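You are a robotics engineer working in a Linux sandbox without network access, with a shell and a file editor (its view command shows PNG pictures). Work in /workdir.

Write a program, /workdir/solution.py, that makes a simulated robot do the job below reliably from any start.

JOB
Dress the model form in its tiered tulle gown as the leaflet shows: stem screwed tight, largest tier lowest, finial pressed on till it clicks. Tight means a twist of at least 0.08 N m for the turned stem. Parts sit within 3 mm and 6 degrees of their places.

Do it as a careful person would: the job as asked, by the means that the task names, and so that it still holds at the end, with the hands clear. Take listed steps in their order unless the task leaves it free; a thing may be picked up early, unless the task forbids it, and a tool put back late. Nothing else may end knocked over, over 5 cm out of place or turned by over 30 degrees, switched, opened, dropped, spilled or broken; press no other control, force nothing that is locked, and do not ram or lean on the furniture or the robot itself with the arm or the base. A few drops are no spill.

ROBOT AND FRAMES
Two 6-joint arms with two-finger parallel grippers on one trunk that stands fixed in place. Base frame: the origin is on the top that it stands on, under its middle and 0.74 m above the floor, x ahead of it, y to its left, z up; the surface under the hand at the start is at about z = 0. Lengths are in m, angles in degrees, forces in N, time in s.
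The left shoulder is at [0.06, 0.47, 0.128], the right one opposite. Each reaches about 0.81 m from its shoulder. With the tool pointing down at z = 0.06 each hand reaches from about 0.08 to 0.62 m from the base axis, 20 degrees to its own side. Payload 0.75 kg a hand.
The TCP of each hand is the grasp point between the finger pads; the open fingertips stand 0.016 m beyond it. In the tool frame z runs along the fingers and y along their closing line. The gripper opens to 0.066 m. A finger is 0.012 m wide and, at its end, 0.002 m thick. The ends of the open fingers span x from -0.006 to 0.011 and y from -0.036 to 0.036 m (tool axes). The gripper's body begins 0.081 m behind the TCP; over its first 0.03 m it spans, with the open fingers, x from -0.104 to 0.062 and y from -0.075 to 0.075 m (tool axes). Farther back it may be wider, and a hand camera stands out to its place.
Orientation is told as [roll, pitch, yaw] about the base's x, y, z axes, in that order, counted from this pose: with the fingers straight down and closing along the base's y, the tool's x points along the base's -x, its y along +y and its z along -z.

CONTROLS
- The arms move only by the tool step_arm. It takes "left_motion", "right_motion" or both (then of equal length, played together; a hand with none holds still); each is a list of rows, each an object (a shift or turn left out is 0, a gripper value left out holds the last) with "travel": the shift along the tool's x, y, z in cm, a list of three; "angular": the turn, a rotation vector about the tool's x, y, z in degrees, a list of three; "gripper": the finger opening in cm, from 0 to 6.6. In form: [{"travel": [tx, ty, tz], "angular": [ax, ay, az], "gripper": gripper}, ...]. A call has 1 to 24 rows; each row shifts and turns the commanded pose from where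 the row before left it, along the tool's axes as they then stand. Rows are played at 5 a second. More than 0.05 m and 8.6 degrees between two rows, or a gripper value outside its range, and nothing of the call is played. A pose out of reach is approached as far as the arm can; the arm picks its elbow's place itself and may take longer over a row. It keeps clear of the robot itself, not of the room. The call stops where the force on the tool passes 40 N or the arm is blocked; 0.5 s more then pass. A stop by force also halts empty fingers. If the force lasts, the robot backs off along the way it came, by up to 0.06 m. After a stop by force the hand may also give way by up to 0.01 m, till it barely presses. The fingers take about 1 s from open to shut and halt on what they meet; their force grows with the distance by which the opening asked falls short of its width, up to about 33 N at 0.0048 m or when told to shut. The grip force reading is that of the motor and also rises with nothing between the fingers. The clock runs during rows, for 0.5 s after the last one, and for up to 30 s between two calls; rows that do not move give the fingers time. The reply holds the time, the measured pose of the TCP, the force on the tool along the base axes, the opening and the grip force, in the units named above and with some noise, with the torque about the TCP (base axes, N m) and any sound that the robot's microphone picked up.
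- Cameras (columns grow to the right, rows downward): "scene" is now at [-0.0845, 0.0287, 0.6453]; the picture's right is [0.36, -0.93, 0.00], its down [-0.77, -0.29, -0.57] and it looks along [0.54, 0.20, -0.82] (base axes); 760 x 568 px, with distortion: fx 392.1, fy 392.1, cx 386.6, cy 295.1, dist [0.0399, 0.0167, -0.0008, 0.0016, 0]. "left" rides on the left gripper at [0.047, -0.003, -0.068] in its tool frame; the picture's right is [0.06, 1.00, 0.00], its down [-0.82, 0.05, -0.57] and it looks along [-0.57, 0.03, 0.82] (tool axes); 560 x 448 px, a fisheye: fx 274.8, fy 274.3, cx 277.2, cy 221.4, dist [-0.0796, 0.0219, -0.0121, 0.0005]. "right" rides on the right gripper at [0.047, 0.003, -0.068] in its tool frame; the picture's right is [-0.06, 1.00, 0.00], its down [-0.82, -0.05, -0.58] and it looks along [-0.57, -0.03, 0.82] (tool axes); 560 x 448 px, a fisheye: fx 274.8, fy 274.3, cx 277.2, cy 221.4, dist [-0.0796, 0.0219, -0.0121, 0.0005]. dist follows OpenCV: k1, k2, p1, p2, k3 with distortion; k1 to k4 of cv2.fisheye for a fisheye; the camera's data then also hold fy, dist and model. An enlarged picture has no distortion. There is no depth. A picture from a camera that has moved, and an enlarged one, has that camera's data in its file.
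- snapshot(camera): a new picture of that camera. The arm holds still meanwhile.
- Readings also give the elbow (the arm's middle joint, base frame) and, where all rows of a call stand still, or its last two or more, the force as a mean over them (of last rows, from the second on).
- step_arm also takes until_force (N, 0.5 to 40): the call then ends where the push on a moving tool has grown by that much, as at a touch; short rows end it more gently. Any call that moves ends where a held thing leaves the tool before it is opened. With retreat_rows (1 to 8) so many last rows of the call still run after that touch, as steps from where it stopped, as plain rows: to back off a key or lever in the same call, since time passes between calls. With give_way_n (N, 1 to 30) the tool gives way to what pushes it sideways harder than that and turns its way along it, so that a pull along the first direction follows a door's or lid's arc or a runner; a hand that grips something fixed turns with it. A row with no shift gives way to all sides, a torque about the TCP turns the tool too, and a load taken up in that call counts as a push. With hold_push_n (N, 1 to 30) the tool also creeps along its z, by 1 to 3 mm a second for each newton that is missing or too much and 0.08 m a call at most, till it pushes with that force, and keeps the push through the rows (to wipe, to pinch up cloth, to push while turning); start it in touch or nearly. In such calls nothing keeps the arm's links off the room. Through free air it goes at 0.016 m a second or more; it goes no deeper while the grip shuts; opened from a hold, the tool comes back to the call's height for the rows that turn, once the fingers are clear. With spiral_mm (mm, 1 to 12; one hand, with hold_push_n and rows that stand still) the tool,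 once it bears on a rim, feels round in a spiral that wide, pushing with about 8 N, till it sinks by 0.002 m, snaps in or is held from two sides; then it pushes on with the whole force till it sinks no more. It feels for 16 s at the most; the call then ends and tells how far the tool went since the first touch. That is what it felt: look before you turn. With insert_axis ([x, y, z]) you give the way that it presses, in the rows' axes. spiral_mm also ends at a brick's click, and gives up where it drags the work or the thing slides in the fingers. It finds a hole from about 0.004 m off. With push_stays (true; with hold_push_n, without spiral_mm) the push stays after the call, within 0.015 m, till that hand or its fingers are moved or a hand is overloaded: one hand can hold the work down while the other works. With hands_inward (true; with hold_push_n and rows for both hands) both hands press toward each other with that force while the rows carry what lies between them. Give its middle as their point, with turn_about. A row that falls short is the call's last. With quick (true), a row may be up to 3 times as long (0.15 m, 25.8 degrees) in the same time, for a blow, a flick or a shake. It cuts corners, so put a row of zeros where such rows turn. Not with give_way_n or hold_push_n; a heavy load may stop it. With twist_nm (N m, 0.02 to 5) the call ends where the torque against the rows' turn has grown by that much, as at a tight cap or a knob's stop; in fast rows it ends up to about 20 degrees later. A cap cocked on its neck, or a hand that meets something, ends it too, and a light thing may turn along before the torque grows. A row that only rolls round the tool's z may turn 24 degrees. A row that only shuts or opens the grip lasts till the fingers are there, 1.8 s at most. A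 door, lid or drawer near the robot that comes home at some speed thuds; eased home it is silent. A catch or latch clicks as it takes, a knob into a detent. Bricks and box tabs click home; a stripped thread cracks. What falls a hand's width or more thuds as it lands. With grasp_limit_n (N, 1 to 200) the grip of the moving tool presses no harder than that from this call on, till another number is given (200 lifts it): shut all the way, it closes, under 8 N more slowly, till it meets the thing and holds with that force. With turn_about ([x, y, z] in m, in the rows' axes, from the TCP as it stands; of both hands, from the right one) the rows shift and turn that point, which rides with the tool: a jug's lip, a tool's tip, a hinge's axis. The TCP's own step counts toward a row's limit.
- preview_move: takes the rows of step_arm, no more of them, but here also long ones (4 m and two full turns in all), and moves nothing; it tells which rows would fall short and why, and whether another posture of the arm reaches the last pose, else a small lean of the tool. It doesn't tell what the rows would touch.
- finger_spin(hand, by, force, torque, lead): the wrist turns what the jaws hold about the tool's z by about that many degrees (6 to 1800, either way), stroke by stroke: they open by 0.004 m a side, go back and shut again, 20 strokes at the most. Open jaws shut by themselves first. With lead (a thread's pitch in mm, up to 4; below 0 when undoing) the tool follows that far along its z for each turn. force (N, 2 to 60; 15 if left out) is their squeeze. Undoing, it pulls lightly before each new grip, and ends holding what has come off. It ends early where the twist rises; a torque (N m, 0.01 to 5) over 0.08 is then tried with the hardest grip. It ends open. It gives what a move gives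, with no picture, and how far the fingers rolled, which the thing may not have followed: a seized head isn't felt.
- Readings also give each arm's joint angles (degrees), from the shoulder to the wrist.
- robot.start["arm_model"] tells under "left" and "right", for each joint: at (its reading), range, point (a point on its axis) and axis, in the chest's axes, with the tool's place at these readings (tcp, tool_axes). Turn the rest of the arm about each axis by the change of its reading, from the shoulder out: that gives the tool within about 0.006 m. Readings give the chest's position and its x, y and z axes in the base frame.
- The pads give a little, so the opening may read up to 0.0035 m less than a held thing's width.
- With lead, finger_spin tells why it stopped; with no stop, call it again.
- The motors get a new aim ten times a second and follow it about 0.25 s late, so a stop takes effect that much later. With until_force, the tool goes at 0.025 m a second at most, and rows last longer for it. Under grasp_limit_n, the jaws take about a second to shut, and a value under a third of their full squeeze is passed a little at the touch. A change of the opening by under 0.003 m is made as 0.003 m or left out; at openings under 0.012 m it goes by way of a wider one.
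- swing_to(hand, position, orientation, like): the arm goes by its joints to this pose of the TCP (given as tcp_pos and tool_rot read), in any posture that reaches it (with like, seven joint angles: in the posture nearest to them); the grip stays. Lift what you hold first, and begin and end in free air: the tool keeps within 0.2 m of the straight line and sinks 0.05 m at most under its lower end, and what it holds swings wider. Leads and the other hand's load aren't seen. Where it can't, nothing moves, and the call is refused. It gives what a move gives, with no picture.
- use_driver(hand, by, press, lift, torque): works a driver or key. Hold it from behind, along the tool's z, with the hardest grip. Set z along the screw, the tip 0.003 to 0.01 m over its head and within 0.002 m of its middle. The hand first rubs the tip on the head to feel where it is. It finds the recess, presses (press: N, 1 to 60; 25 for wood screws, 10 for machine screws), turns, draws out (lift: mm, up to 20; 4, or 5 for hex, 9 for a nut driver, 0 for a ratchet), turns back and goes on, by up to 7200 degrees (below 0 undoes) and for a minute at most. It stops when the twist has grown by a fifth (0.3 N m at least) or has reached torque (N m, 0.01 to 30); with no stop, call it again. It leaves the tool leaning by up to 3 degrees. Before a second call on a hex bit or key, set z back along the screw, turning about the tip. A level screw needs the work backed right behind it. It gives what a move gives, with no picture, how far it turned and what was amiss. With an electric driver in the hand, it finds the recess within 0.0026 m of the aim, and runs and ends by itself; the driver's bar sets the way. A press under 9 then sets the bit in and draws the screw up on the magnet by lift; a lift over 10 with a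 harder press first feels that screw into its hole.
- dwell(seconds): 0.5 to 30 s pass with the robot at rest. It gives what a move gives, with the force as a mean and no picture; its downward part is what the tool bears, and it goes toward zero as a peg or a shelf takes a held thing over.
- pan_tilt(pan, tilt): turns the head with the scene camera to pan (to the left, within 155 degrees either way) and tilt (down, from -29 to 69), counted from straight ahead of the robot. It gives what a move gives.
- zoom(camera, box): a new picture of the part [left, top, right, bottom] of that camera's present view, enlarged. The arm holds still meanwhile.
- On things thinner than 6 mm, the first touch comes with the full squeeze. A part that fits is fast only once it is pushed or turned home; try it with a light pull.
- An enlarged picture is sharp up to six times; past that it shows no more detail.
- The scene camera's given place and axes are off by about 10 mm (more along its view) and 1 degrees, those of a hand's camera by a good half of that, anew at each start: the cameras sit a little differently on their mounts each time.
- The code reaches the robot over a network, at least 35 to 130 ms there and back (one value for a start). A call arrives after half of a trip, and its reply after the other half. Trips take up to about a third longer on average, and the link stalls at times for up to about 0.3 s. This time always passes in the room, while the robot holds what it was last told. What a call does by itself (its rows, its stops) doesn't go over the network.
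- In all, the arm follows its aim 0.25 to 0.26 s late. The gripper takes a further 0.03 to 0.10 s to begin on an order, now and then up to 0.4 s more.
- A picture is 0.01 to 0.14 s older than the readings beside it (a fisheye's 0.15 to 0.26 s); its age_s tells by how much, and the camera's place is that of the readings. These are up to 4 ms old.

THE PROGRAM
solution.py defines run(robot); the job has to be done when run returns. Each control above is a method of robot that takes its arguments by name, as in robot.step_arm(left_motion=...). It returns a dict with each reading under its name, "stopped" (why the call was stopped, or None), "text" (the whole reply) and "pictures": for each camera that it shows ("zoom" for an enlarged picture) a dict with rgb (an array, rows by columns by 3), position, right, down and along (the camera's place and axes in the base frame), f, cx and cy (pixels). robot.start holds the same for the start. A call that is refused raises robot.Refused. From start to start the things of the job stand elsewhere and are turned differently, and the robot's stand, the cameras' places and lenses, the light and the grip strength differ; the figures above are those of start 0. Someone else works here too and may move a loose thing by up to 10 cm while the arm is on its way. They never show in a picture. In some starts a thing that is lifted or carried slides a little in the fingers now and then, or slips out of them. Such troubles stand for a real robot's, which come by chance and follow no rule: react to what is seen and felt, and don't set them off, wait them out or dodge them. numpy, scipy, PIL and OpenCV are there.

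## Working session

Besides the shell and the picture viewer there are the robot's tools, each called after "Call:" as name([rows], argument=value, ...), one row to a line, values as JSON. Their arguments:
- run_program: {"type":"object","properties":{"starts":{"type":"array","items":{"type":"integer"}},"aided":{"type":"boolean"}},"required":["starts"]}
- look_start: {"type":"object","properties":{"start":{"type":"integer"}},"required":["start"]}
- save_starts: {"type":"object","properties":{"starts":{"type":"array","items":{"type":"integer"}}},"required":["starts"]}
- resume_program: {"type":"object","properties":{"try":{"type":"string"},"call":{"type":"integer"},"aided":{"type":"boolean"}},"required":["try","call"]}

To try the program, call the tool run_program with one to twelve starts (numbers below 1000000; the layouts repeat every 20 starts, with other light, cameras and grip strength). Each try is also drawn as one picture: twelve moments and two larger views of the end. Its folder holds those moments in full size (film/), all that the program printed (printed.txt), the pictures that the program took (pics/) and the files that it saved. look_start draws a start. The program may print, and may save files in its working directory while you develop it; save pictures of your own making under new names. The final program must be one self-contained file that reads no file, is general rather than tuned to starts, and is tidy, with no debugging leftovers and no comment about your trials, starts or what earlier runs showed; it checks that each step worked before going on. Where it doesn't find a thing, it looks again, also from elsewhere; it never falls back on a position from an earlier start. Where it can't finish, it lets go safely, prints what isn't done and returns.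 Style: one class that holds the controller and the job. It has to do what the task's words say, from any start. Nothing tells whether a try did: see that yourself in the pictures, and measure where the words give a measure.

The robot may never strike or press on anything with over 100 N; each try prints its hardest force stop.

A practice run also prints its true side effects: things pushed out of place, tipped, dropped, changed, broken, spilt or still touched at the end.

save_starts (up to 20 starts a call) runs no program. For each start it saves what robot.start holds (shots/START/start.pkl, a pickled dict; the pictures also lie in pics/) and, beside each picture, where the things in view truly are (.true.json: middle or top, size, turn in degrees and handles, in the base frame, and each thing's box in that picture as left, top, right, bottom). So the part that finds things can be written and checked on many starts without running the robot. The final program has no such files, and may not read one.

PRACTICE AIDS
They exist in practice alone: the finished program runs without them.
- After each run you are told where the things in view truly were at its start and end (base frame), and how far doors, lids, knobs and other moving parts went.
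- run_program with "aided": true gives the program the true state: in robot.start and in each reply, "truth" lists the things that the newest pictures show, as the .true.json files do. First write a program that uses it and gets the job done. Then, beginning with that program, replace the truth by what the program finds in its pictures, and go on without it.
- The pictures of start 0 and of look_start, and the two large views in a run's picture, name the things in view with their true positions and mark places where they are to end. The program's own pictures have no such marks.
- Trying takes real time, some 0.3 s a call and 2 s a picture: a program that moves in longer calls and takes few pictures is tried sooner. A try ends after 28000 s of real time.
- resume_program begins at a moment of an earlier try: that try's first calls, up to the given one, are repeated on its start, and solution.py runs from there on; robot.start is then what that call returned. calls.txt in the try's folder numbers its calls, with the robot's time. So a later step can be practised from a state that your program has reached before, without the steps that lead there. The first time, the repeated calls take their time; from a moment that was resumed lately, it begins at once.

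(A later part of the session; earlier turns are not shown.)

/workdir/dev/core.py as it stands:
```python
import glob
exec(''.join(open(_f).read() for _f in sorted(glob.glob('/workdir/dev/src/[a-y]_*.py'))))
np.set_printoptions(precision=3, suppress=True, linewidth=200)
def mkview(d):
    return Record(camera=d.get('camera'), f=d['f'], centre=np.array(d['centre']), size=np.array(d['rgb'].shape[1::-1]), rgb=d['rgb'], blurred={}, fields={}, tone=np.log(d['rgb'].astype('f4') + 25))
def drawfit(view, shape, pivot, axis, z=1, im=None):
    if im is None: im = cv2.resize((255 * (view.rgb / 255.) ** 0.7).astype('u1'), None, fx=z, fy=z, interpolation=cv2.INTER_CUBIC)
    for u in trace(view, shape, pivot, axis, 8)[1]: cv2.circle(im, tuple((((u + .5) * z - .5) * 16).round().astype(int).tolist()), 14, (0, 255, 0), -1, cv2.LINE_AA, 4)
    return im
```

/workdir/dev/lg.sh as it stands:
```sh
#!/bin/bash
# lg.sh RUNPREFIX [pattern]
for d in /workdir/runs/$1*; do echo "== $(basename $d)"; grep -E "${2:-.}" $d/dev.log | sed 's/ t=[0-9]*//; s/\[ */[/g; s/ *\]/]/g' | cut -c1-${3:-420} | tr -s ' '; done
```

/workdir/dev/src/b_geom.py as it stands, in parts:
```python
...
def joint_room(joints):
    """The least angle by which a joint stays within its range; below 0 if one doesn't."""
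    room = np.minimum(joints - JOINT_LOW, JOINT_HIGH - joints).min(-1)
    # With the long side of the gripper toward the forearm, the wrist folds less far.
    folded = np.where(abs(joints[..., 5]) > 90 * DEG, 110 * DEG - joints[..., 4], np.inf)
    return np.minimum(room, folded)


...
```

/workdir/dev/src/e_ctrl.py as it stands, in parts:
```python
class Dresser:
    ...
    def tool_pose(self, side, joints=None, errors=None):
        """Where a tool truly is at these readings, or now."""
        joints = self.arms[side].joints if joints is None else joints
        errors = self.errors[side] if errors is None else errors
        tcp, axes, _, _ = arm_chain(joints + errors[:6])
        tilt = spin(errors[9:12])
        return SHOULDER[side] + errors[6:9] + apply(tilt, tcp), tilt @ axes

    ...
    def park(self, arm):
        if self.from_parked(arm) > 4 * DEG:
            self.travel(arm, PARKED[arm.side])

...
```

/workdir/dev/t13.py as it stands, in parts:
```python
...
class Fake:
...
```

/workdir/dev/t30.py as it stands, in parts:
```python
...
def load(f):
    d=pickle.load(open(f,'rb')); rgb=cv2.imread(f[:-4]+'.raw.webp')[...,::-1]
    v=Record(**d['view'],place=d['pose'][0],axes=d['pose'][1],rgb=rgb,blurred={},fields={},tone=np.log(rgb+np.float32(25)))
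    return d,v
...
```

```bash
cd /workdir/dev; ./lg.sh 038_start72 '.' 200 | awk -F'[][]' '$2>=515 && $2<=700' | grep -v "settle\|scene" | cut -c1-150 | head -64
```

```text
[519] MOVE bodice left from [253. 578. 11.] to [335. 435. 25.] lean -13.0 18.0 
[521] fit left bodice r15 pw 0.61 at [258. 581.9 7.3] mv [4.8 3.7 -3.4] tilt 109.2 dt 4.2
[531] fit left bodice r8 pw 0.49 at [256.3 579. 27.9] mv [0. -1.1 -4.5] tilt 106.9 dt 2.7
[531] picked load [-0.3 -0.1 20.] F [-0.1 0.55 -3.09] w 13.7 ff 20.6
[533] fit left bodice r8 pw 0.47 at [338.3 436.7 54.9] mv [0.8 -0.1 -1.3] tilt 79.8 dt 1.8
[539] fit left bodice r15 pw 0.49 at [327.1 435.6 27.8] mv [-7. 0.9 3.6] tilt 77.9 dt 4.1
[547] MOVE bodice left from [327. 436. 28.] FORM [316. 20. 254.] lean -26.0 52.0 
[549] fit left bodice r15 pw 0.48 at [327.1 435.4 27.7] mv [0. -0.2 -0.1] tilt 82.9 dt 5.1
[556] fit left bodice r8 pw 0.38 at [325.6 435.5 53.] mv [-0.4 -0. 1.7] tilt 81.5 dt 2.7
[556] picked load [0.8 0.4 13.] F [-0.07 -0.14 -2.7] w 13.7 ff 17.8
[558] fit left bodice r8 pw 0.46 at [314.6 21.9 296.6] mv [-0.5 1.1 -0.1] tilt 1.9 dt 0.9
[563] LOWER bodice left 12.1 -1.0,-2.8,13.4:1.3 0.1,-0.5,12.5:1.6 0.4,-0.2,12.5:2.5 -0.4,-1.6,12.1:4.2 0.5,-0.6,12.1:7.2
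[565] fit left bodice r8 pw 0.46 at [316.3 21.8 291.8] mv [-0.1 -0.3 -0.1] tilt 0.9 dt 0.1
[572] LOWER bodice left 11.8 0.1,-0.8,25.2:1.4 -0.2,-0.3,20.5:1.6 -0.8,-0.3,15.3:1.8 1.0,0.7,14.0:1.5 0.4,0.5,12.3:0.0 -0.6,-1.1,12.1:2.6 0.8,-1.6,11.
[574] fit left bodice r8 pw 0.44 at [314.4 20.4 289.3] mv [-0.2 0.3 0.2] tilt 2.0 dt 0.8
[583] LOWER bodice left 11.8 -1.6,-1.5,23.7:0.7 0.8,0.4,18.6:0.7 0.1,-0.9,15.9:0.9 -0.0,1.0,13.0:1.4 1.3,0.2,12.8:0.5 0.7,0.3,12.1:2.6 -0.1,-0.5,12.3:
[585] fit left bodice r8 pw 0.40 at [314.7 20.7 286.8] mv [0.1 -0.3 -0.1] tilt 3.6 dt 2.2
[595] LOWER bodice left 11.6 1.1,-1.3,20.6:0.8 0.7,-0.1,16.3:0.8 3.2,1.2,14.0:1.1 -1.3,1.8,12.6:-2.0 -0.6,-1.7,13.7:0.9 -0.4,0.6,12.1:-1.0 1.3,1.3,12.
[597] fit left bodice r8 pw 0.46 at [314.8 20.8 288.5] mv [0.2 0.1 -0.] tilt 2.5 dt 1.0
[604] LOWER bodice left 12.0 -0.1,-1.7,22.3:0.5 0.5,0.8,17.6:0.7 0.1,0.2,17.8:0.5 0.1,-0.3,16.7:1.3 0.0,0.6,14.2:0.3 -0.2,0.3,12.2:1.3 0.8,-1.9,12.0:6
[606] fit left bodice r8 pw 0.44 at [313.4 19. 288.5] mv [0.2 0.2 0.1] tilt 1.4 dt 0.4
[614] LOWER bodice left 11.9 1.6,0.8,25.6:1.0 1.3,1.0,20.8:1.5 -2.3,-1.2,18.0:1.4 -0.5,-0.2,14.8:1.3 1.4,0.6,12.1:2.1 0.9,-0.6,12.0:4.0 0.9,-0.9,12.0:
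[616] fit left bodice r8 pw 0.46 at [314.1 21.1 287.7] mv [-0.3 -0.1 0.1] tilt 1.9 dt 0.5
[623] LOWER bodice left 11.8 -0.5,-0.7,24.5:0.9 -0.6,-0.1,21.0:1.3 0.1,-0.6,18.1:1.4 0.7,0.7,14.5:1.7 0.4,-0.4,12.0:2.7 1.2,-1.7,12.1:5.7 0.7,-1.3,11.
[625] fit left bodice r8 pw 0.45 at [316.1 24.1 287.] mv [0.3 0.1 -0.3] tilt 3.1 dt 1.5
[633] LOWER bodice left 12.0 0.4,-0.2,24.3:0.9 -0.9,-1.6,20.8:1.4 1.6,1.4,16.3:1.6 -0.6,0.9,14.4:-1.1 -0.2,-1.2,13.3:1.6 -0.0,-0.8,11.8:2.5 0.1,-0.9,1
[635] fit left bodice r8 pw 0.43 at [313.9 20.1 287.6] mv [0.2 -0.2 0.2] tilt 1.4 dt 1.4
[642] LOWER bodice left 12.0 0.5,-0.3,27.9:1.5 1.2,-0.4,20.5:0.9 -1.2,-0.4,16.7:1.2 0.0,-0.2,14.4:1.4 0.7,0.4,12.8:1.2 1.0,-2.0,12.2:4.6 1.2,0.5,12.0:
[644] fit left bodice r8 pw 0.38 at [315.2 20.6 289.9] mv [-0.5 0. -0.4] tilt 2.2 dt 1.3
[651] LOWER bodice left 11.6 0.3,-1.1,24.2:0.6 0.3,0.2,18.7:0.8 -1.1,-0.5,18.1:1.5 0.3,0.2,15.5:1.0 0.7,-0.1,13.3:1.3 0.6,-0.7,11.6:3.2 0.5,-1.1,11.6:
[652] PRINT Setback: the bodice does not go onto the satin sash
[662] MOVE bodice left from [327. 435. 28.] to [410. 345. 66.] lean -31.0 52.0 
[665] fit left bodice r8 pw 0.46 at [409.7 344.9 95.7] mv [0.2 1.4 -0.2] tilt 2.1 dt 2.2
[671] fit left bodice r15 pw 0.49 at [411.7 345.9 66.4] mv [1.5 1.4 0.8] tilt 2.1 dt 2.1
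[674] CHECKPOINT bodice
[676] MOVE bodice left from [412. 346. 66.] FORM [316. 19. 254.] lean 20.0 20.0 
[678] fit left bodice r15 pw 0.47 at [411.7 346.9 65.6] mv [0.1 1.4 -0.5] tilt 0.4 dt 0.4
[683] fit left bodice r8 pw 0.40 at [410.3 348.5 88.2] mv [-0. 0.9 0.2] tilt 1.2 dt 0.5
[683] picked load [0.3 0.5 15.3] F [0.54 -0.09 -2.89] w 13.7 ff 19.5
[685] fit left bodice r8 pw 0.46 at [316.6 17.3 293.7] mv [-0.3 0.6 0.] tilt 1.0 dt 0.5
[686] fit left sash r6 pw 0.46 at [316.6 18.1 185.] mv [0.3 -1.3 -1.1] tilt 0.2 dt 0.2
[698] LOWER bodice left -0.4 0.5,-1.1,25.3:2.5 0.1,1.0,17.8:2.6 0.4,1.3,15.5:2.7 1.1,-0.5,15.6:0.1 0.6,-0.0,10.7:3.3 -1.0,0.8,10.8:2.3 -1.2,0.9,8.1:-0
```

```bash
cd /workdir/dev; ./lg.sh 038_start78 '.' 200 | awk -F'[][]' '$2>=465 && $2<=575' | grep -v "settle\|scene" | cut -c1-190 | head -50; cat ../runs/038_start77/calls.txt | head -8; head -c 1500 ../runs/038_start77/dev.log; head -2 ../runs/038_start77/moves.txt
```

```text
[468] MOVE sash left from [226. 339. 14.] FORM [286. 71. 186.] lean -0.0 -0.0 
[470] fit left sash r15 pw 0.58 at [226.2 339. 13.2] mv [0.4 -0. -0.8] tilt 0.6 dt 0.6
[478] fit left sash r8 pw 0.58 at [225.3 340.4 36.7] mv [0.3 -0.1 -0.5] tilt 0.4 dt 0.2
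[478] picked load [-1.3 -0.2 16.1] F [-0.09 -0.49 -2.49] w 32.8 ff 22.3
 [479] step_arm NOTE heard: thud | stopped in row 10 (left hand): the held thing left the tool; the commanded pose is now the measured one
[479] PRINT Setback: the left arm stopped: stopped in row 10 (left hand): the held thing left the tool; the commanded pose is now the measured one
[484] CHECKPOINT sash
[486] fit left sash r20 pw 0.49 at [288.8 67.3 164.1] mv [2.9 -3.4 -21.9] tilt 1.3 dt 1.3
[488] fit left sash r20 pw 0.42 at [287.4 67.3 166.5] mv [1.4 -3.5 -19.5] tilt 1.8 dt 1.8
[498] guesses sash 0 [(65, [277.0, 231.0, 14.0])]
[499] MOVE sash left from [277. 231. 14.] FORM [286. 71. 186.] lean -0.0 -0.0 
[501] fit left sash r15 pw 0.57 at [277.1 231.4 13.] mv [0.1 0.3 -1.] tilt 0.5 dt 0.5
[510] fit left sash r8 pw 0.59 at [276.6 231. 37.9] mv [0.4 -0.6 0.1] tilt 0.4 dt 0.5
[510] picked load [-0.4 0.5 15.6] F [-0.23 0.19 -2.84] w 32.4 ff 22.2
[512] fit left sash r8 pw 0.58 at [282.2 71. 228.] mv [-1. -0.7 -0.] tilt 0.2 dt 0.3
[513] fit left small r6 pw 0.43 at [285.8 70.8 170.2] mv [-0.1 0.1 0.3] tilt 0.2 dt 0.2
[521] LOWER sash left -0.1 0.9,-0.4,27.0:1.4 0.7,0.0,15.8:1.6 0.2,-0.2,9.8:1.5 -0.1,-0.7,7.3:1.7 -1.3,0.2,2.0:1.1 -0.7,0.8,1.0:1.1 -0.5,0.3,-0.1:4.9 -0.5,0.3,-0.1:7.3
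[524] fit left sash r10 pw 0.59 at [285.3 71. 185.7] mv [-0.6 0.2 -0.3] tilt 0.3 dt 0.3
[524] DONE sash [285.3 71.1 185.9] [0.282, 0.074, 0.186]
[525] CHECKPOINT bodice
[529] MOVE bodice left from [166. 73. 66.] FORM [285. 71. 254.] lean 20.0 20.0 
[531] fit left bodice r15 pw 0.56 at [166.1 73.1 65.5] mv [0.3 0.4 -0.5] tilt 0.4 dt 0.4
[536] fit left bodice r8 pw 0.51 at [165.7 74.2 89.5] mv [-0.3 0.6 0.5] tilt 1.6 dt 1.1
[536] picked load [-0.5 -0.9 13.1] F [0.15 -0.43 -2.77] w 13.3 ff 20.5
[538] fit left bodice r8 pw 0.50 at [285.4 77. 310.1] mv [0.2 0.2 -0.2] tilt 2.3 dt 0.6
[539] fit left sash r6 pw 0.56 at [285.4 71. 185.5] mv [-0.1 -0.2 -0.5] tilt 0.4 dt 0.4
[544] LOWER bodice left 12.7 3.3,-1.4,21.8:1.0 -0.7,-0.0,15.6:2.0 -0.5,-0.2,13.9:1.9 -0.8,0.5,12.6:2.6 0.9,-2.0,12.7:8.6
[546] fit left bodice r8 pw 0.50 at [283.6 73.3 292.5] mv [-0.3 -0.5 0.2] tilt 0.7 dt 0.1
[547] fit left sash r6 pw 0.47 at [285.6 70.6 185.5] mv [0.1 -0.5 -0.4] tilt 0.1 dt 0.1
[553] LOWER bodice left 12.8 2.0,-1.0,27.1:2.1 0.3,0.0,18.9:2.2 0.0,0.3,15.7:1.9 -1.0,-0.4,14.1:1.9 0.6,-0.0,12.8:2.7 0.0,-0.3,12.8:7.6
[555] fit left bodice r8 pw 0.50 at [285.7 70.8 292.6] mv [0. 0.2 0.] tilt 0.5 dt 0.2
[556] fit left sash r6 pw 0.50 at [285.7 70.5 185.4] mv [0. -0.2 -0.4] tilt 0.1 dt 0.1
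[563] LOWER bodice left 12.7 1.2,0.2,25.5:2.3 0.1,0.7,18.1:1.5 0.1,0.1,15.9:1.9 -1.3,-1.1,13.2:1.6 -1.1,0.5,13.0:0.3 2.5,-2.1,13.0:5.9 0.8,-0.8,12.7:9.8
[565] fit left bodice r8 pw 0.48 at [285.6 70.9 292.2] mv [-0. -0. -0.2] tilt 0.4 dt 0.3
[566] fit left sash r6 pw 0.49 at [285.7 70.6 185.6] mv [0. -0.2 -0.3] tilt 0.1 dt 0.1
1 1.1 s dwell
2 7.4 s step_arm
3 8.4 s dwell
4 9.6 s swing_to
5 13.4 s step_arm
6 15.3 s step_arm
7 16.4 s dwell
8 17.5 s pan_tilt
[1 t=1] CHECKPOINT foot
   [2] step_arm NOTE stopped in row 24 (right hand): the arm was blocked; the commanded pose is now the measured one
[2 t=7] PRINT Setback: the right arm stopped: stopped in row 24 (right hand): the arm was blocked; the commanded pose is now the measured one
[7 t=16] CHECKPOINT foot
[15 t=18]   guesses foot 0 [(235, [295.0, 60.0, 16.0]), (31, [11.0, 2.0, 16.0])]
[16 t=18]   fit scene foot r4 pw 0.61 at [294.9  59.7  15.6] mv [-0.   0.1 -0.4] tilt 1.4 dt 1.4
[16 t=18]   guesses stem 90 [(75, [213.0, 267.0, 14.0]), (32, [207.0, 256.0, 14.0])]
[16 t=18]   guesses cage 0 [(49, [214.0, -116.0, 60.0])]
[16 t=18]   guesses largest 0 [(188, [366.0, 471.0, 98.0]), (76, [413.0, 251.0, 98.0])]
[16 t=18]   guesses large 0 [(164, [431.0, 260.0, 78.0]), (103, [385.0, -125.0, 78.0])]
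[16 t=18]   guesses medium 0 [(212, [396.0, -128.0, 65.0]), (45, [409.0, 63.0, 65.0])]
[16 t=18]   guesses small 0 [(143, [421.0, 64.0, 51.0])]
[16 t=18]   guesses sash 0 [(51, [123.0, 17.0, 14.0])]
[16 t=18]   guesses bodice 0 [(87, [75.0, 197.0, 66.0])]
[16 t=18]   guesses bodice 112 [(5, [31.0, 199.0, 14.0]), (2, [76.0, 187.0, 14.0])]
[16 t=18]   guesses ruff 0 [(286, [308.0, 260.0, 7.0]), (3, [498.0, 250.0, 7.0])]
[16 t=18]   guesses choker 0 [(37, [291.0, 154.0, 4.0])]
[16 t=18]   guesses finial 90 [(123, [202.0, 504.0, 10.0]), (31, [205.0, 510.0, 10.0])]
[16 t=18]   guesses finial 0 [(14, [202.0, 505.0, 13.0])]
[17 t=18]   fit scene stem r4 pw 0.48 at [210.1 264.4  19. ] mv [-2.6 -5.00000 0.00000 0.00000 15.00000 -0.07618 0.45275 0.32807 0.14903 2.06304 0.06975 -0.07736 0.42830 0.35888 0.14900 2.05015 0.06521 0.00000 0.00000 0.00000 0.00000 0.00000 0.00000 -0.05236 -0.34907 1.83260 0.00000 1.65806 0.00000 -0.04922 -0.36270 1.83870 -0.00262 1.65422 -0.00314 -0.04765 -0.33475 1.83532 -0.00173 1.66023 0.00106 3.51000 0.30000 2.05000
6.00000 1.00000 0.00000 1.00000 -0.18276 -0.00431 1.42543 0.00157 1.73140 -0.18075 -0.18136 -0.00446 1.42460 0.00156 1.73238 -0.18110 0.00000 0.00000 0.00000 0.00000 0.00000 0.00000 0.13963 -0.43633 1.83260 0.00000 1.74533 0.00000 0.14277 -0.44737 1.83870 -0.00094 1.74917 0.00314 0.13908 -0.43366 1.82603 -0.00355 1.74750 0.00407 2.66000 0.29000 1.65000
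```

```bash
cd /workdir/dev; python3 - <<'E'
import cv2, glob, numpy as np
fs=[glob.glob(f'/workdir/runs/038_start{r}/fits/{n:04d}*[a-z].jpg')[0] for r,n in ((78,546),(78,547),(78,531),(72,565),(72,685),(72,686))]
ims=[cv2.resize(cv2.imread(f),(600,480)) for f in fs]
cv2.imwrite('/workdir/view/a.png', np.vstack([np.hstack(ims[:3]),np.hstack(ims[3:])]))
E
./lg.sh 038_start78 'LOWER bodice|fit left bodice' 260 | tail -3; ls ../runs/038_start77/film
```

```text
[576] LOWER bodice left 0.3 1.2,-0.5,24.7:1.7 0.5,0.2,18.8:1.8 -0.9,0.0,18.8:0.1 -0.3,0.2,16.1:1.7 0.2,0.4,12.6:1.6 0.1,0.6,12.2:1.1 0.2,-0.1,8.8:1.5 0.7,-0.7,2.7:1.7 -0.3,-0.2,0.4:2.8 -0.1,0.1,0.3:6.9
[579] fit left bodice r10 pw 0.55 at [286.2 70. 254.4] mv [0.5 -0.7 0.4] tilt 0.8 dt 0.8
[595] fit left bodice r6 pw 0.18 at [286.3 68.7 251.5] mv [0.4 -0.9 -2.6] tilt 1.0 dt 1.0
00_0s.png
01_41s.png
02_73s.png
03_115s.png
04_160s.png
05_200s.png
06_278s.png
07_344s.png
08_476s.png
09_655s.png
10_726s.png
11_825s.png
```

View /workdir/view/a.png

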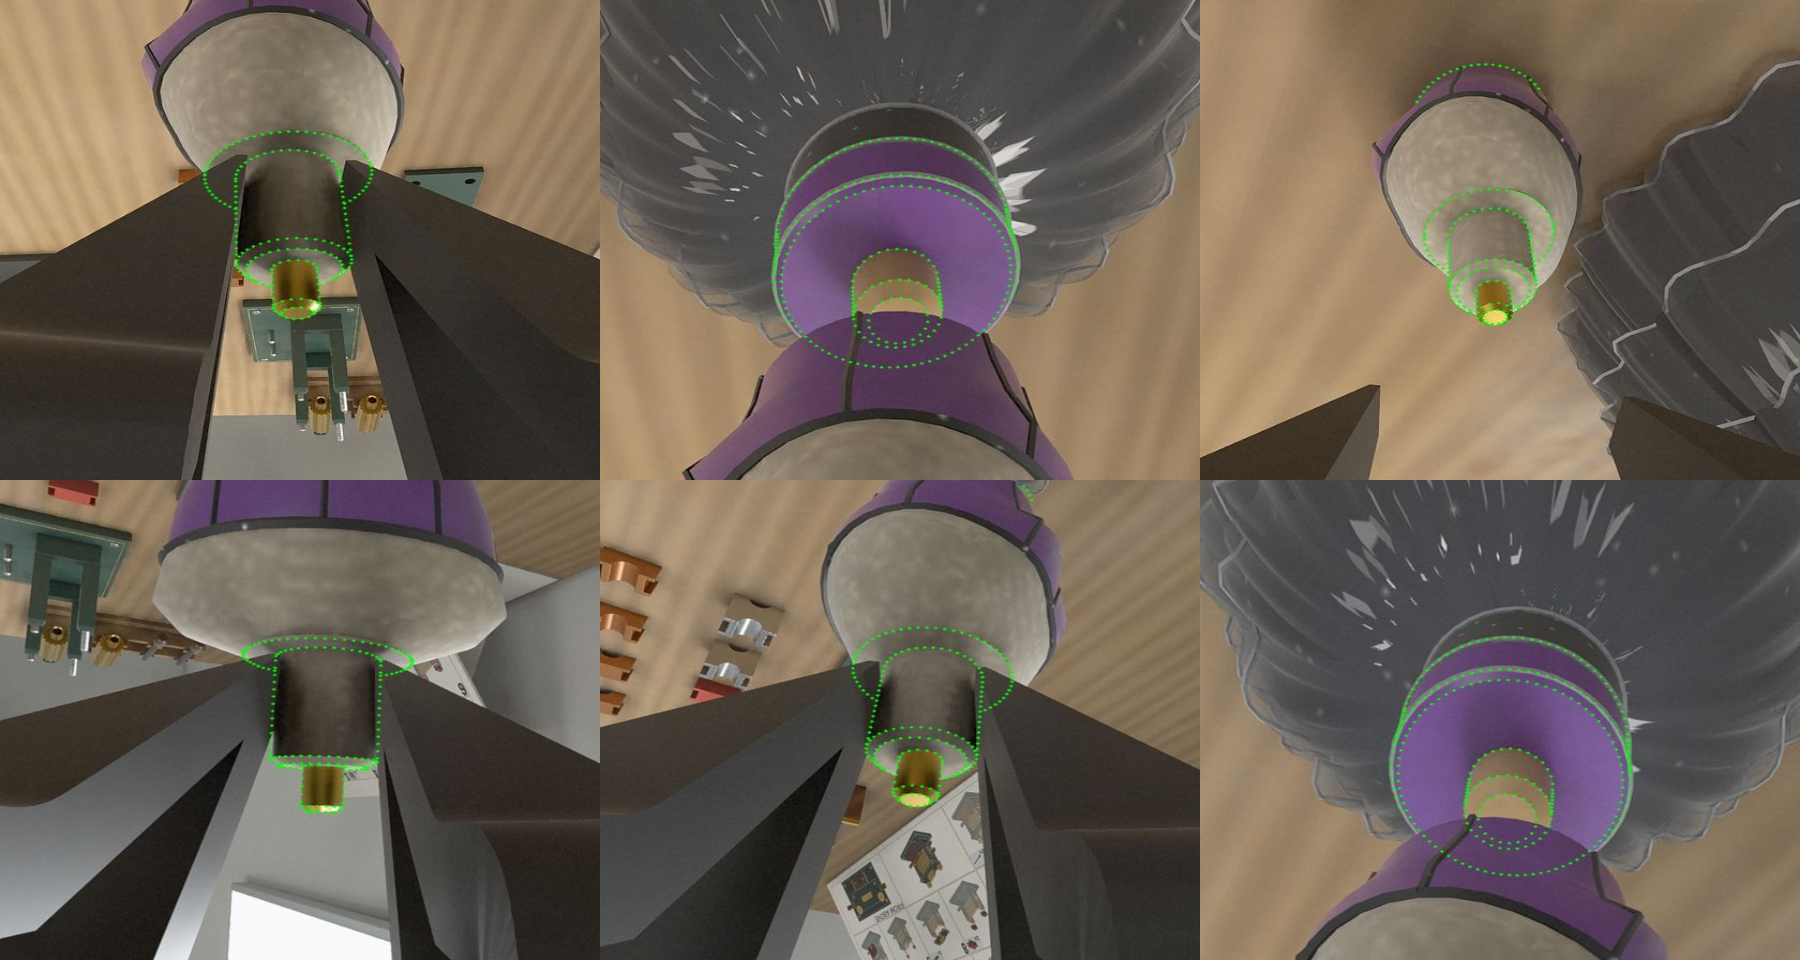

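Call:
save_starts(starts=[77])

```text
shots/77: start.pkl, pics/000_scene.true.json, pics/000_right.true.json, pics/000_left.true.json
```

```bash
cd /workdir/dev; cat > t33.py <<'E'
from t13 import *
import glob
np.set_printoptions(precision=1,suppress=True,linewidth=200)
class S2(Sim):
    def follow(s,arm,path,**kw): s.path=np.array(path)
for L in [77]+list(range(20)):
    D=S2(Fake(pickle.load(open(f'/workdir/shots/{L}/start.pkl','rb'))))
    for a in D.arms.values():
        D.path=None; D.park(a)
        if L==77 or len(D.path)>3:
            print(L,a.side,np.degrees(a.joints),np.array(a.angles),D.tool_pose(a.side)[0]*1000,len(D.path),'room %.0f'%np.degrees(joint_room(D.path).min()))
            if L==77: print(np.degrees(D.path))
E
python3 t33.py
```

```text
77 left [-10.4  -0.3  81.6   0.1  99.3 -10.4] [10.4 -0.2  0.  81.6 -0.1 99.2 10.3] [406.9 406.7 273.3] 1 room 22
[[  8. -25. 105.   0. 100.   0.]]
77 right [ 64.5  49.   14.6   0.  116.9  64.4] [ 64.5  49.4   0.   14.    0.  117.2  64.4] [289.3  10.8 213.2] 18 room -19
[[ 64.5  46.4  14.6   0.  116.9  64.4]
 [ 64.5  43.9  14.6   0.  116.9  64.4]
 [ 64.5  41.3  14.6   0.  116.9  64.4]
 [ 64.5  38.7  14.6   0.  116.9  64.4]
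 [ 64.5  36.1  14.6   0.  116.9  64.4]
 [ 64.5  33.6  14.6   0.  116.9  64.4]
 [ 64.5  31.   14.6   0.  116.9  64.4]
 [ 64.5  28.4  14.6   0.  116.9  64.4]
 [ 64.5  25.8  14.6   0.  116.9  64.4]
 [ 64.5  23.2  14.6   0.  116.9  64.4]
 [ -3.  -11.2  68.4  -0.  122.8  -0. ]
 [ -3.  -13.4  75.   -0.  118.4  -0. ]
 [ -3.  -15.2  80.9   0.  114.3  -0. ]
 [ -3.  -16.7  86.4  -0.  110.3  -0. ]
 [ -3.  -17.9  91.5  -0.  106.4  -0. ]
 [ -3.  -18.9  96.3  -0.  102.6  -0. ]
 [ -3.  -19.6 100.8  -0.   98.8  -0. ]
 [ -3.  -20.  105.    0.   95.    0. ]]
6 right [ 64.1  43.7  25.1   0.  112.2  64. ] [ 64.1  43.4   0.   25.6   0.  111.9  63.9] [290.    3.7 212.9] 18 room -9
8 right [ 64.2  44.2  24.2   0.1 112.3  64. ] [ 64.2  44.1   0.   24.5   0.1 112.2  64. ] [289.8   5.6 211.5] 18 room -10
9 right [ 56.1  41.7  28.7  -0.1 110.3  56. ] [ 56.1  41.4   0.   29.2  -0.1 110.   56. ] [352.5 -35.1 213.5] 18 room -5
17 right [ 64.   41.4  29.4   0.1 110.   63.9] [ 64.   41.5   0.   29.4   0.  110.   63.8] [289.6   0.7 212.1] 18 room -5
18 right [ 64.   41.7  28.4   0.  110.3  63.9] [ 64.   41.7   0.   28.6   0.1 110.2  63.8] [290.    1.7 214. ] 18 room -6
```

```bash
cd /workdir && wc -l dev/src/*.py && cat dev/src/a_head.py dev/src/b_geom.py
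```

```text
  171 dev/src/a_head.py
  192 dev/src/b_geom.py
  188 dev/src/c_vision.py
   63 dev/src/d_colour.py
  424 dev/src/e_ctrl.py
  151 dev/src/f_find.py
  476 dev/src/g_job.py
    2 dev/src/z_run.py
 1667 total
"""Dresses the model form in its tiered tulle gown.

The head camera finds the parts, the hand cameras measure them by fitting their outlines, and the
same measurements calibrate both arms. Lengths are in m and angles in radians, except in the table
of parts, which is in mm.
"""
from types import SimpleNamespace as Record

import cv2
import numpy as np
from scipy.optimize import linear_sum_assignment
from scipy.spatial import ConvexHull
from scipy.spatial.transform import Rotation

DEG = np.pi / 180
UP = np.array([0.0, 0.0, 1.0])

# ---------------------------------------------------------------------------------- the robot
SHOULDER = {'left': np.array([0.06, 0.47, 0.128]), 'right': np.array([0.06, -0.47, 0.128])}
UPPER_ARM = np.array([0.05955, 0.0, 0.3])
FOREARM = 0.3
HAND = 0.2
PINCH = 0.015  # the fingers taper, so they hold this far beyond the TCP
WIDE_OPEN = 0.066
GRIP_FORCE = 22
TOUCH = 9  # a force that friction in the joints doesn't explain
BASE_ZONE = 0.235  # nearer to an arm's base than this, the robot may bar its gripper
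LEAD = np.array([0.6, 6, 1.5, 0.6, 0.6, 0.6])  # how fast a command runs ahead to take up friction
TOOL_DOWN = np.diag([-1.0, 1.0, -1.0])
JOINT_LOW = np.array([-150, -95, 34, -165, 12, -168]) * DEG
JOINT_HIGH = np.array([150, 66, 174, 165, 122, 168]) * DEG
PARKED = {'left': np.array([8, -25, 105, 0, 100, 0]) * DEG,
          'right': np.array([-3, -20, 105, 0, 95, 0]) * DEG}
LEANS = np.array([-38, -30, -20, -10, 0, 10, 20, 30, 40, 52])
SLANTS = np.unique([LEANS - 90, LEANS, LEANS + 90]) * DEG  # of the fingers against a part's axis
ENDWISE = len(SLANTS)  # one more way to hold a short part that lies: by its two ends
# Upright cylinders (x, y, radius, top) around the head's pole and the bases of the arms.
BODY = [(0.0, 0.0, 0.055, 0.8)] + [
    (x, y, radius, top) for x, y, _ in SHOULDER.values()
    for radius, top in ((0.108, 0.01), (0.088, 0.035), (0.072, 0.08), (0.05, 0.17))]
# How far off the robot may be. A hand: six joint zeros, then shift and turn of the arm's base
# and of the camera on its mount. The left base defines the frame that everything is kept in.
DOUBT = {
    'left': np.r_[0, .3, .3, 4, 3, 3, 0, 0, .7, .2, .2, 0, 6, 6, 6, .4, .4, .4],
    'right': np.r_[2, .3, .3, 4, 3, 3, 10, 10, .7, .2, .2, 0, 6, 6, 6, .4, .4, .4],
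    'scene': np.r_[np.zeros(12), 15, 15, 20, 1.5, 1.5, 1.5]}
DOUBT_UNITS = np.repeat([DEG, DEG, 0.001, DEG, 0.001, DEG], 3)


# ---------------------------------------------------------------------------------- the parts
def peg(z):
    return [(6, z, 'rs'), (6, z + 10, 'rs'), (4, z + 12, 'r'), (0, z + 12, '')]


def tier(label, radius, top, base):
    drop = top - 16
    return Record(
        label=label, pivot=top - 2, ball=26, rings=[(16.33, top - 15.2)],
        profile=[(0, 0, ''), (radius, 0, ''), (15.92, drop, 's'), (15.92, top - 0.8, 'rs'),
                 (15.14, top, 'r')] + peg(top),
        body=[(radius + 2, 0), (0.93 * radius, 0.35 * drop), (0.74 * radius, 0.62 * drop),
              (0.5 * radius, 0.84 * drop), (16, top)], colours=['black'], tilts=[0],
        hull=[(radius, 0.35 * drop), (0.9 * radius, 0.62 * drop), (0.7 * radius, 0.84 * drop),
              (0.46 * radius, drop), (16, top + 12)],
        grip=top - 9, width=32, mouth=top - 22, base=base, slide=12)


# In the order of the leaflet. Heights count from a part's bottom.
# profile: (radius, height, marks) from the bottom up; 'r' marks a rim that shows as an edge and
#   's' a side, up to the next row, that shows in silhouette. rings: thin bright lines.
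# pivot, ball: height of the point that tells its position, and radius of a close look round it.
# body: (radius, height) round what has its colours. tilts: how it can rest, the usual way first.
# hull: (radius, top) of cylinders that enclose it. grip, width: where it is held.
# mouth: where its hole begins. slide: how far that goes over the peg below it.
# base: the height of its bottom over the table when it is on the form.
SHAPES = {
    'foot': Record(
        label='foot', pivot=16, ball=62, rings=[],
        profile=[(0, 0, ''), (53.9, 0, 'rs'), (53.9, 10, 'rs'), (48.1, 16, ''), (3.5, 20, 's'),
                 (3.5, 31.8, 'rs'), (2.9, 32.4, 'r'), (0, 32.4, '')],
        body=[(54, 0), (54, 10), (48, 16)], colours=['black'], tilts=[0],
        hull=[(54, 20), (4, 33)], grip=25, width=7, mouth=0, base=0, slide=0),
    'stem': Record(
        label='turned stem', pivot=26, ball=33, rings=[],
        profile=[(0, 8, ''), (4.05, 8, ''), (4.05, 0, 'r'), (12.75, 0, 'rs'), (13.6, 1.1, 'rs'),
                 (13.6, 12.1, 'rs'), (11.9, 15.4, 'rs'), (13.6, 18, 'rs'), (13.6, 38.9, 'rs'),
                 (12.75, 40, 'r')] + peg(40),
        body=[(13.6, 0), (13.6, 40)], colours=['brown'], tilts=[90, 0],
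        hull=[(14, 52)], grip=26, width=27, mouth=0, base=20, slide=12.5),
    'cage': Record(
        label='hoop cage', pivot=60, ball=26, rings=[],
        profile=[(0, 42, ''), (16.1, 42, 's'), (16.1, 63.2, 'rs'), (15.3, 64, 'r')] + peg(64),
        body=[(56, 0), (48, 18), (34, 32), (16, 64)], colours=['pale'], tilts=[0],
        hull=[(56, 18), (48, 32), (34, 46), (16, 76)],
        grip=55, width=32, mouth=40, base=20, slide=12),
    'largest': tier('largest tier', 80, 100, 6),
    'large': tier('large tier', 75, 80, 48),
    'medium': tier('medium tier', 64, 67, 83),
    'small': tier('small tier', 51, 53, 119),
    'sash': Record(
        label='satin sash', pivot=14, ball=26, rings=[(17.1, 0.9), (17.1, 14.7)],
        profile=[(0, 0, ''), (17.05, 0, 's'), (17.05, 15, 's'), (16.05, 16, 'r')] + peg(16),
        body=[(17, 0), (17, 16)], colours=['purple'], tilts=[0, 90],
        hull=[(17, 28)], grip=8, width=34, mouth=0, base=172, slide=12),
    'bodice': Record(
        label='bodice', pivot=66, ball=22, rings=[],
        profile=[(0, 12, ''), (6.3, 12, ''), (6.3, 0, 'r'), (15.5, 0, 'r'), (22, 42, ''),
                 (12, 52, 's'), (12, 52.9, 'r'), (7.5, 52.9, 'rs'), (7.5, 71, 'rs'),
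                 (6.25, 72.1, 'r'), (2.93, 72.1, 'rs'), (2.93, 79.05, 'rs'), (2, 80, 'r'),
                 (0, 80, '')],
        body=[(16, 0), (22, 42), (7.5, 71), (3, 80)], colours=['purple', 'pale'],
        tilts=[0, 82, 112], hull=[(26, 50), (8, 80)],
        grip=61, width=15, mouth=0, base=188, slide=12),
    'ruff': Record(
        label='neck ruff', pivot=7, ball=22, rings=[],
        profile=[(7.88, 0, 'rs'), (27, 0, ''), (12.05, 3.5, 'rs'), (12.05, 11, 'r'),
                 (7.88, 11, 'r'), (7.88, 0, '')],
        body=[(28, 0), (12, 11)], colours=['black'], tilts=[0],
        hull=[(29, 4), (12, 11)], grip=7.5, width=24, mouth=0, base=240.7, slide=19),
    'choker': Record(
        label='pearl choker', pivot=4, ball=20, rings=[],
        profile=[(7.9, 0, 'rs'), (11.6, 0, ''), (11.6, 5, ''), (9.65, 8.1, 'r'), (7.9, 8.1, 'r'),
                 (7.9, 0, '')],
        body=[(11.5, 2), (11.5, 6), (9.5, 0)], colours=['pale'], tilts=[0],
        hull=[(12, 8)], grip=3.5, width=23, mouth=0, base=251.3, slide=8.7),
    'finial': Record(
        label='finial', pivot=13, ball=21, rings=[],
        profile=[(0, 8, ''), (3.28, 8, ''), (3.28, 0, 'r'), (9.44, 0, 'rs'), (9.88, 1.1, 's'),
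                 (9.88, 12, 'rs'), (4.9, 15, 'rs'), (4.9, 16, 'rs'), (7.41, 20, 'rs'),
                 (4.9, 24.5, 'r'), (0, 26, '')],
        body=[(10, 0), (10, 12), (7.4, 20), (4.9, 24.5)], colours=['brown'], tilts=[90, 0],
        hull=[(10, 26)], grip=7.5, width=20, mouth=0, base=260, slide=8)}
# How parts look in their places. From near by, the foot's gold line shows, and the neck and its
# pin show through ruff and choker. probes: a ring on the part and one on the pale neck, whose
# lightness tells that the part is there.
IN_PLACE = {
    'foot': dict(
        profile=[(0, 0, ''), (53.9, 0, 'rs'), (53.9, 10, 'rs'), (48.1, 15.2, ''), (0, 20, '')],
        rings=[(46.85, 15.6)]),
    'ruff': dict(
        profile=[(0, 0, ''), (27, 0, ''), (12.1, 3.2, 'rs'), (12.1, 11, 'r'), (7.88, 11, 'r'),
                 (7.5, 11, 's'), (7.5, 18.1, 'rs'), (6.25, 19.2, 'r'), (2.9, 19.2, 'rs'),
                 (2.9, 26.1, 'rs'), (2, 27.1, 'r'), (0, 27.1, '')],
        probes=[(12, 6.5), (5, 19.2)]),
    'choker': dict(
        profile=[(0, -11, ''), (27, -11, ''), (12.15, -7.5, 'rs'), (12.15, 0.5, 'r'),
                 (11.6, 0.6, ''), (11.6, 5, ''), (9.62, 8.1, 'r'), (7.8, 8.1, 'r'), (6.25, 8.7, ''),
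                 (2.88, 8.7, 'rs'), (2.88, 15.6, 'rs'), (2, 16.66, 'r'), (0, 16.66, '')],
        probes=[(11.3, 2), (5, 8.7)])}
WORN = {name: Record(**{**vars(shape), **IN_PLACE.get(name, {})}) for name, shape in SHAPES.items()}
FLAT = ('ruff', 'choker')
UNFASTENED = {'stem': 0.0045, 'finial': 0.0015}  # how high these stand till screwed or pressed
FINIAL_KNOB = 17
HEM = 0.08
THREAD_LEAD = 0.0015
TIGHT = 0.13  # N m as read, of which about 0.025 are the wrist's own friction
# Middle and spread of lightness, red over green and blue over green (logarithms), against wood.
COLOURS = {'wood': ((0, 0, 0), (0.25, 0.04, 0.05)),
           'shade': ((-0.35, -0.03, 0.05), (0.2, 0.035, 0.05)),
           'black': ((-0.42, -0.18, 0.245), (0.3, 0.05, 0.06)),
           'brown': ((-0.42, 0.09, 0.04), (0.22, 0.055, 0.08)),
           'pale': ((0.4, -0.12, 0.12), (0.25, 0.05, 0.06)),
           'purple': ((-0.1, 0.08, 0.65), (0.35, 0.11, 0.17))}
# The stretch of table that is searched: its middle and half its size.
TABLE_MIDDLE, TABLE_REACH = np.array([0.28, 0.18, 0.02]), np.array([0.28, 0.5])


class Setback(Exception):
    """A step did not work out."""


# ---------------------------------------------------------------------------------- geometry
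def length(vectors):
    return np.linalg.norm(vectors, axis=-1)


def unit(vectors):
    return vectors / np.maximum(length(vectors)[..., None], 1e-15)


def spin(vectors):
    return Rotation.from_rotvec(vectors).as_matrix()


def euler(order, *angles):
    angles = np.stack(np.broadcast_arrays(*angles), -1)
    rotations = Rotation.from_euler(order, angles.reshape(-1, len(order))).as_matrix()
    return rotations.reshape(*angles.shape[:-1], 3, 3)


def apply(rotations, vectors):
    return np.einsum('...ij,...j->...i', rotations, vectors)


def undo(rotations, vectors):
    return np.einsum('...ji,...j->...i', rotations, vectors)


def angle_between(a, b):
    return np.arctan2(length(np.cross(a, b)), np.sum(a * b, -1))


def align(a, b):
    """The least rotation that turns direction a into b."""
    about = unit(np.cross(a, b) + np.cross(a, [1e-8, 2e-8, 3e-8]))
    return spin(about * angle_between(a, b)[..., None])


def tool_axes(heading, lean):
    """Fingers down with the camera facing along heading, then leant to point that way."""
    return euler('ZY', heading, -np.asarray(lean)) @ TOOL_DOWN


def arm_chain(joints):
    """TCP, tool axes, wrist and elbow, told from the shoulder."""
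    turn, lift, bend, twist, pitch, roll = np.moveaxis(joints, -1, 0)
    elbow = euler('ZY', turn, lift) @ UPPER_ARM
    forearm = euler('ZY', turn, lift + bend)
    wrist = elbow + FOREARM * forearm[..., 2]
    axes = forearm @ euler('ZYZ', twist, pitch, roll)
    return wrist + HAND * axes[..., 2], axes, wrist, elbow


def arm_joints(tcp, axes):
    """The inverse of arm_chain. Out of reach, the arm is stretched toward the pose."""
    wrist = tcp - HAND * axes[..., 2]
    upper, span = length(UPPER_ARM), length(wrist)
    kink = np.arctan2(UPPER_ARM[0], UPPER_ARM[2])
    at_shoulder = np.clip((upper ** 2 + span ** 2 - FOREARM ** 2) / (2 * upper * span), -1, 1)
    at_elbow = np.clip((upper ** 2 + FOREARM ** 2 - span ** 2) / (2 * upper * FOREARM), -1, 1)
    turn = np.arctan2(wrist[..., 1], wrist[..., 0])
    lift = np.arctan2(length(wrist[..., :2]), wrist[..., 2]) - np.arccos(at_shoulder) - kink
    bend = np.pi - np.arccos(at_elbow) + kink
    rest = np.swapaxes(euler('ZY', turn, lift + bend), -1, -2) @ axes
    return np.stack([turn, lift, bend, np.arctan2(rest[..., 1, 2], rest[..., 0, 2]),
                     np.arccos(np.clip(rest[..., 2, 2], -1, 1)),
                     np.arctan2(rest[..., 2, 1], -rest[..., 2, 0])], -1)


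def joint_room(joints):
    """The least angle by which a joint stays within its range; below 0 if one doesn't."""
    room = np.minimum(joints - JOINT_LOW, JOINT_HIGH - joints).min(-1)
    # With the long side of the gripper toward the forearm, the wrist folds less far.
    folded = np.where(abs(joints[..., 5]) > 90 * DEG, 110 * DEG - joints[..., 4], np.inf)
    return np.minimum(room, folded)


def posture_cost(joints):
    """How awkward postures are: a joint near its limit, or the wrist turned far."""
    cramped = np.maximum(1 - joint_room(joints) / (15 * DEG), 0)
    return 2 * cramped ** 2 + 0.15 * joints[..., 5] ** 2 + 0.3 * joints[..., 3] ** 2


def base_distance(joints):
    """How far the body of a gripper is from the foot of its arm."""
    tcp, axes, _, _ = arm_chain(joints)
    return length(tcp - 0.08 * axes[..., 2] + 0.113 * UP)


def pose_steps(path):
    """The shifts and turns (degrees) along a path of joint angles, each in the tool's axes."""
    tcp, axes, _, _ = arm_chain(path)
    turns = Rotation.from_matrix(np.swapaxes(axes[:-1], 1, 2) @ axes[1:])
    return undo(axes[:-1], np.diff(tcp, axis=0)), turns.as_rotvec(degrees=True)


def motion_rows(path):
    return [{'travel': (100 * shift).tolist(), 'angular': turn.tolist()}
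            for shift, turn in zip(*pose_steps(path))]


def hand_points(opening):
    """Points on the fingers, the camera and the body of a gripper, in tool axes."""
    points = [(x, side * (opening / 2 + y), z) for side in (-1, 1)
              for z, half, thick in ((0.016, 0.005, 0.003), (-0.005, 0.01, 0.012),
                                     (-0.03, 0.014, 0.022), (-0.055, 0.018, 0.03))
              for x in (-half, max(half, 0.011)) for y in (0, thick)]
    points += [(x, y, -0.066) for x in (0.035, 0.056) for y in (-0.015, 0.015)]
    points += [(x, y, z) for x in np.linspace(-0.104, 0.062, 7)
               for y in np.linspace(-0.075, 0.075, 6) for z in (-0.081, -0.125)
               if z > -0.1 or abs(y) > 0.07 or not -0.1 < x < 0.06]
    points += [(x, y, -0.17) for x in (-0.04, 0.04) for y in (-0.04, 0.04)]
    return np.array(points)


def lowest_point(tcp, axes, opening):
    return tcp[..., 2] + (axes[..., 2, :] @ hand_points(opening).T).min(-1)


def on_axis(shape, pivot, axis, height):
    """The point of a part's axis at a height (mm) over its bottom."""
    return pivot + axis * (height - shape.pivot) / 1000


def grasp(shape, slant=0):
    """How a part is held: at which height (mm) and width, and how far beyond the TCP."""
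    if slant == ENDWISE:
        top = shape.hull[-1][1]
        return Record(height=top / 2, width=top / 1000, beyond=PINCH - 0.003)
    return Record(height=shape.grip, width=shape.width / 1000, beyond=PINCH)


def opening_for(width):
    return min(width + 0.018, WIDE_OPEN)


def grasp_point(shape, pivot, axis, grip, axes):
    """Where the TCP is when it holds a part."""
    return on_axis(shape, pivot, axis, grip.height) - grip.beyond * axes[..., 2]


def approaches(shape, axis):
    """For each slant, tool axes that are turned about a part's axis in several ways."""
    slanted = tool_axes(0, SLANTS)[:, None]
    if abs(axis[2]) > 0.95:
        return align(UP, axis) @ euler('ZY', np.arange(36) * 10 * DEG, 0) @ slanted
    level = unit(np.cross(UP, axis))
    rolls = np.add.outer([0, 180], [0, -8, 8, -15, 15, -22, 22]).ravel() * DEG
    axes = np.c_[np.cross(level, axis), level, axis] @ euler('ZY', rolls, 0) @ slanted
    if grasp(shape, ENDWISE).width > WIDE_OPEN - 0.01:
        return axes
    headings = np.arctan2(level[1], level[0]) + np.repeat([0, np.pi], 7)
    leans = np.tile([-35, -27, -20, -10, 10, 22, 35], 2) * DEG
    return np.vstack([axes, [tool_axes(headings, leans)]])


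def ring_points(shape, rings, axis, count):
    """Points on rings (radius, height) around a part's axis, told from its pivot."""
    around = np.arange(count) * 2 * np.pi / count
    points = [(r * np.cos(a), r * np.sin(a), z - shape.pivot) for r, z in rings for a in around]
    return np.array(points) @ align(UP, axis).T / 1000


def resting_height(shape, axis):
    """The height of a part's pivot when it rests on the table."""
    return -ring_points(shape, shape.body, axis, 20)[:, 2].min()


def middle_of(shape, pivot, axis):
    return on_axis(shape, pivot, axis, np.mean(shape.body, 0)[1])


def hull_points(shape, pivot, axis):
    return pivot + ring_points(shape, [(shape.hull[0][0], 0)] + shape.hull, axis, 10)


def hull_cylinders(shape, pivot, axis):
    """Upright cylinders (x, y, radius, top) that enclose a part."""
    if axis[2] > 0.95:
        return [(*pivot[:2], r / 1000, on_axis(shape, pivot, UP, z)[2]) for r, z in shape.hull]
    levels = [(shape.hull[0][0], 0)] + shape.hull
    balls = [(on_axis(shape, pivot, axis, z), r / 1000) for r, z in levels]
    return [(*middle[:2], r, middle[2] + r) for middle, r in balls]


def gap(points, cylinders):
    """The distance of each point from the nearest cylinder; below 0 inside one."""
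    x, y, radius, top = np.array(cylinders, 'f4').T
    points = points.astype('f4')[..., None]
    beside = np.hypot(points[..., 0, :] - x, points[..., 1, :] - y) - radius
    return np.maximum(beside, points[..., 2, :] - top).min(-1)
```

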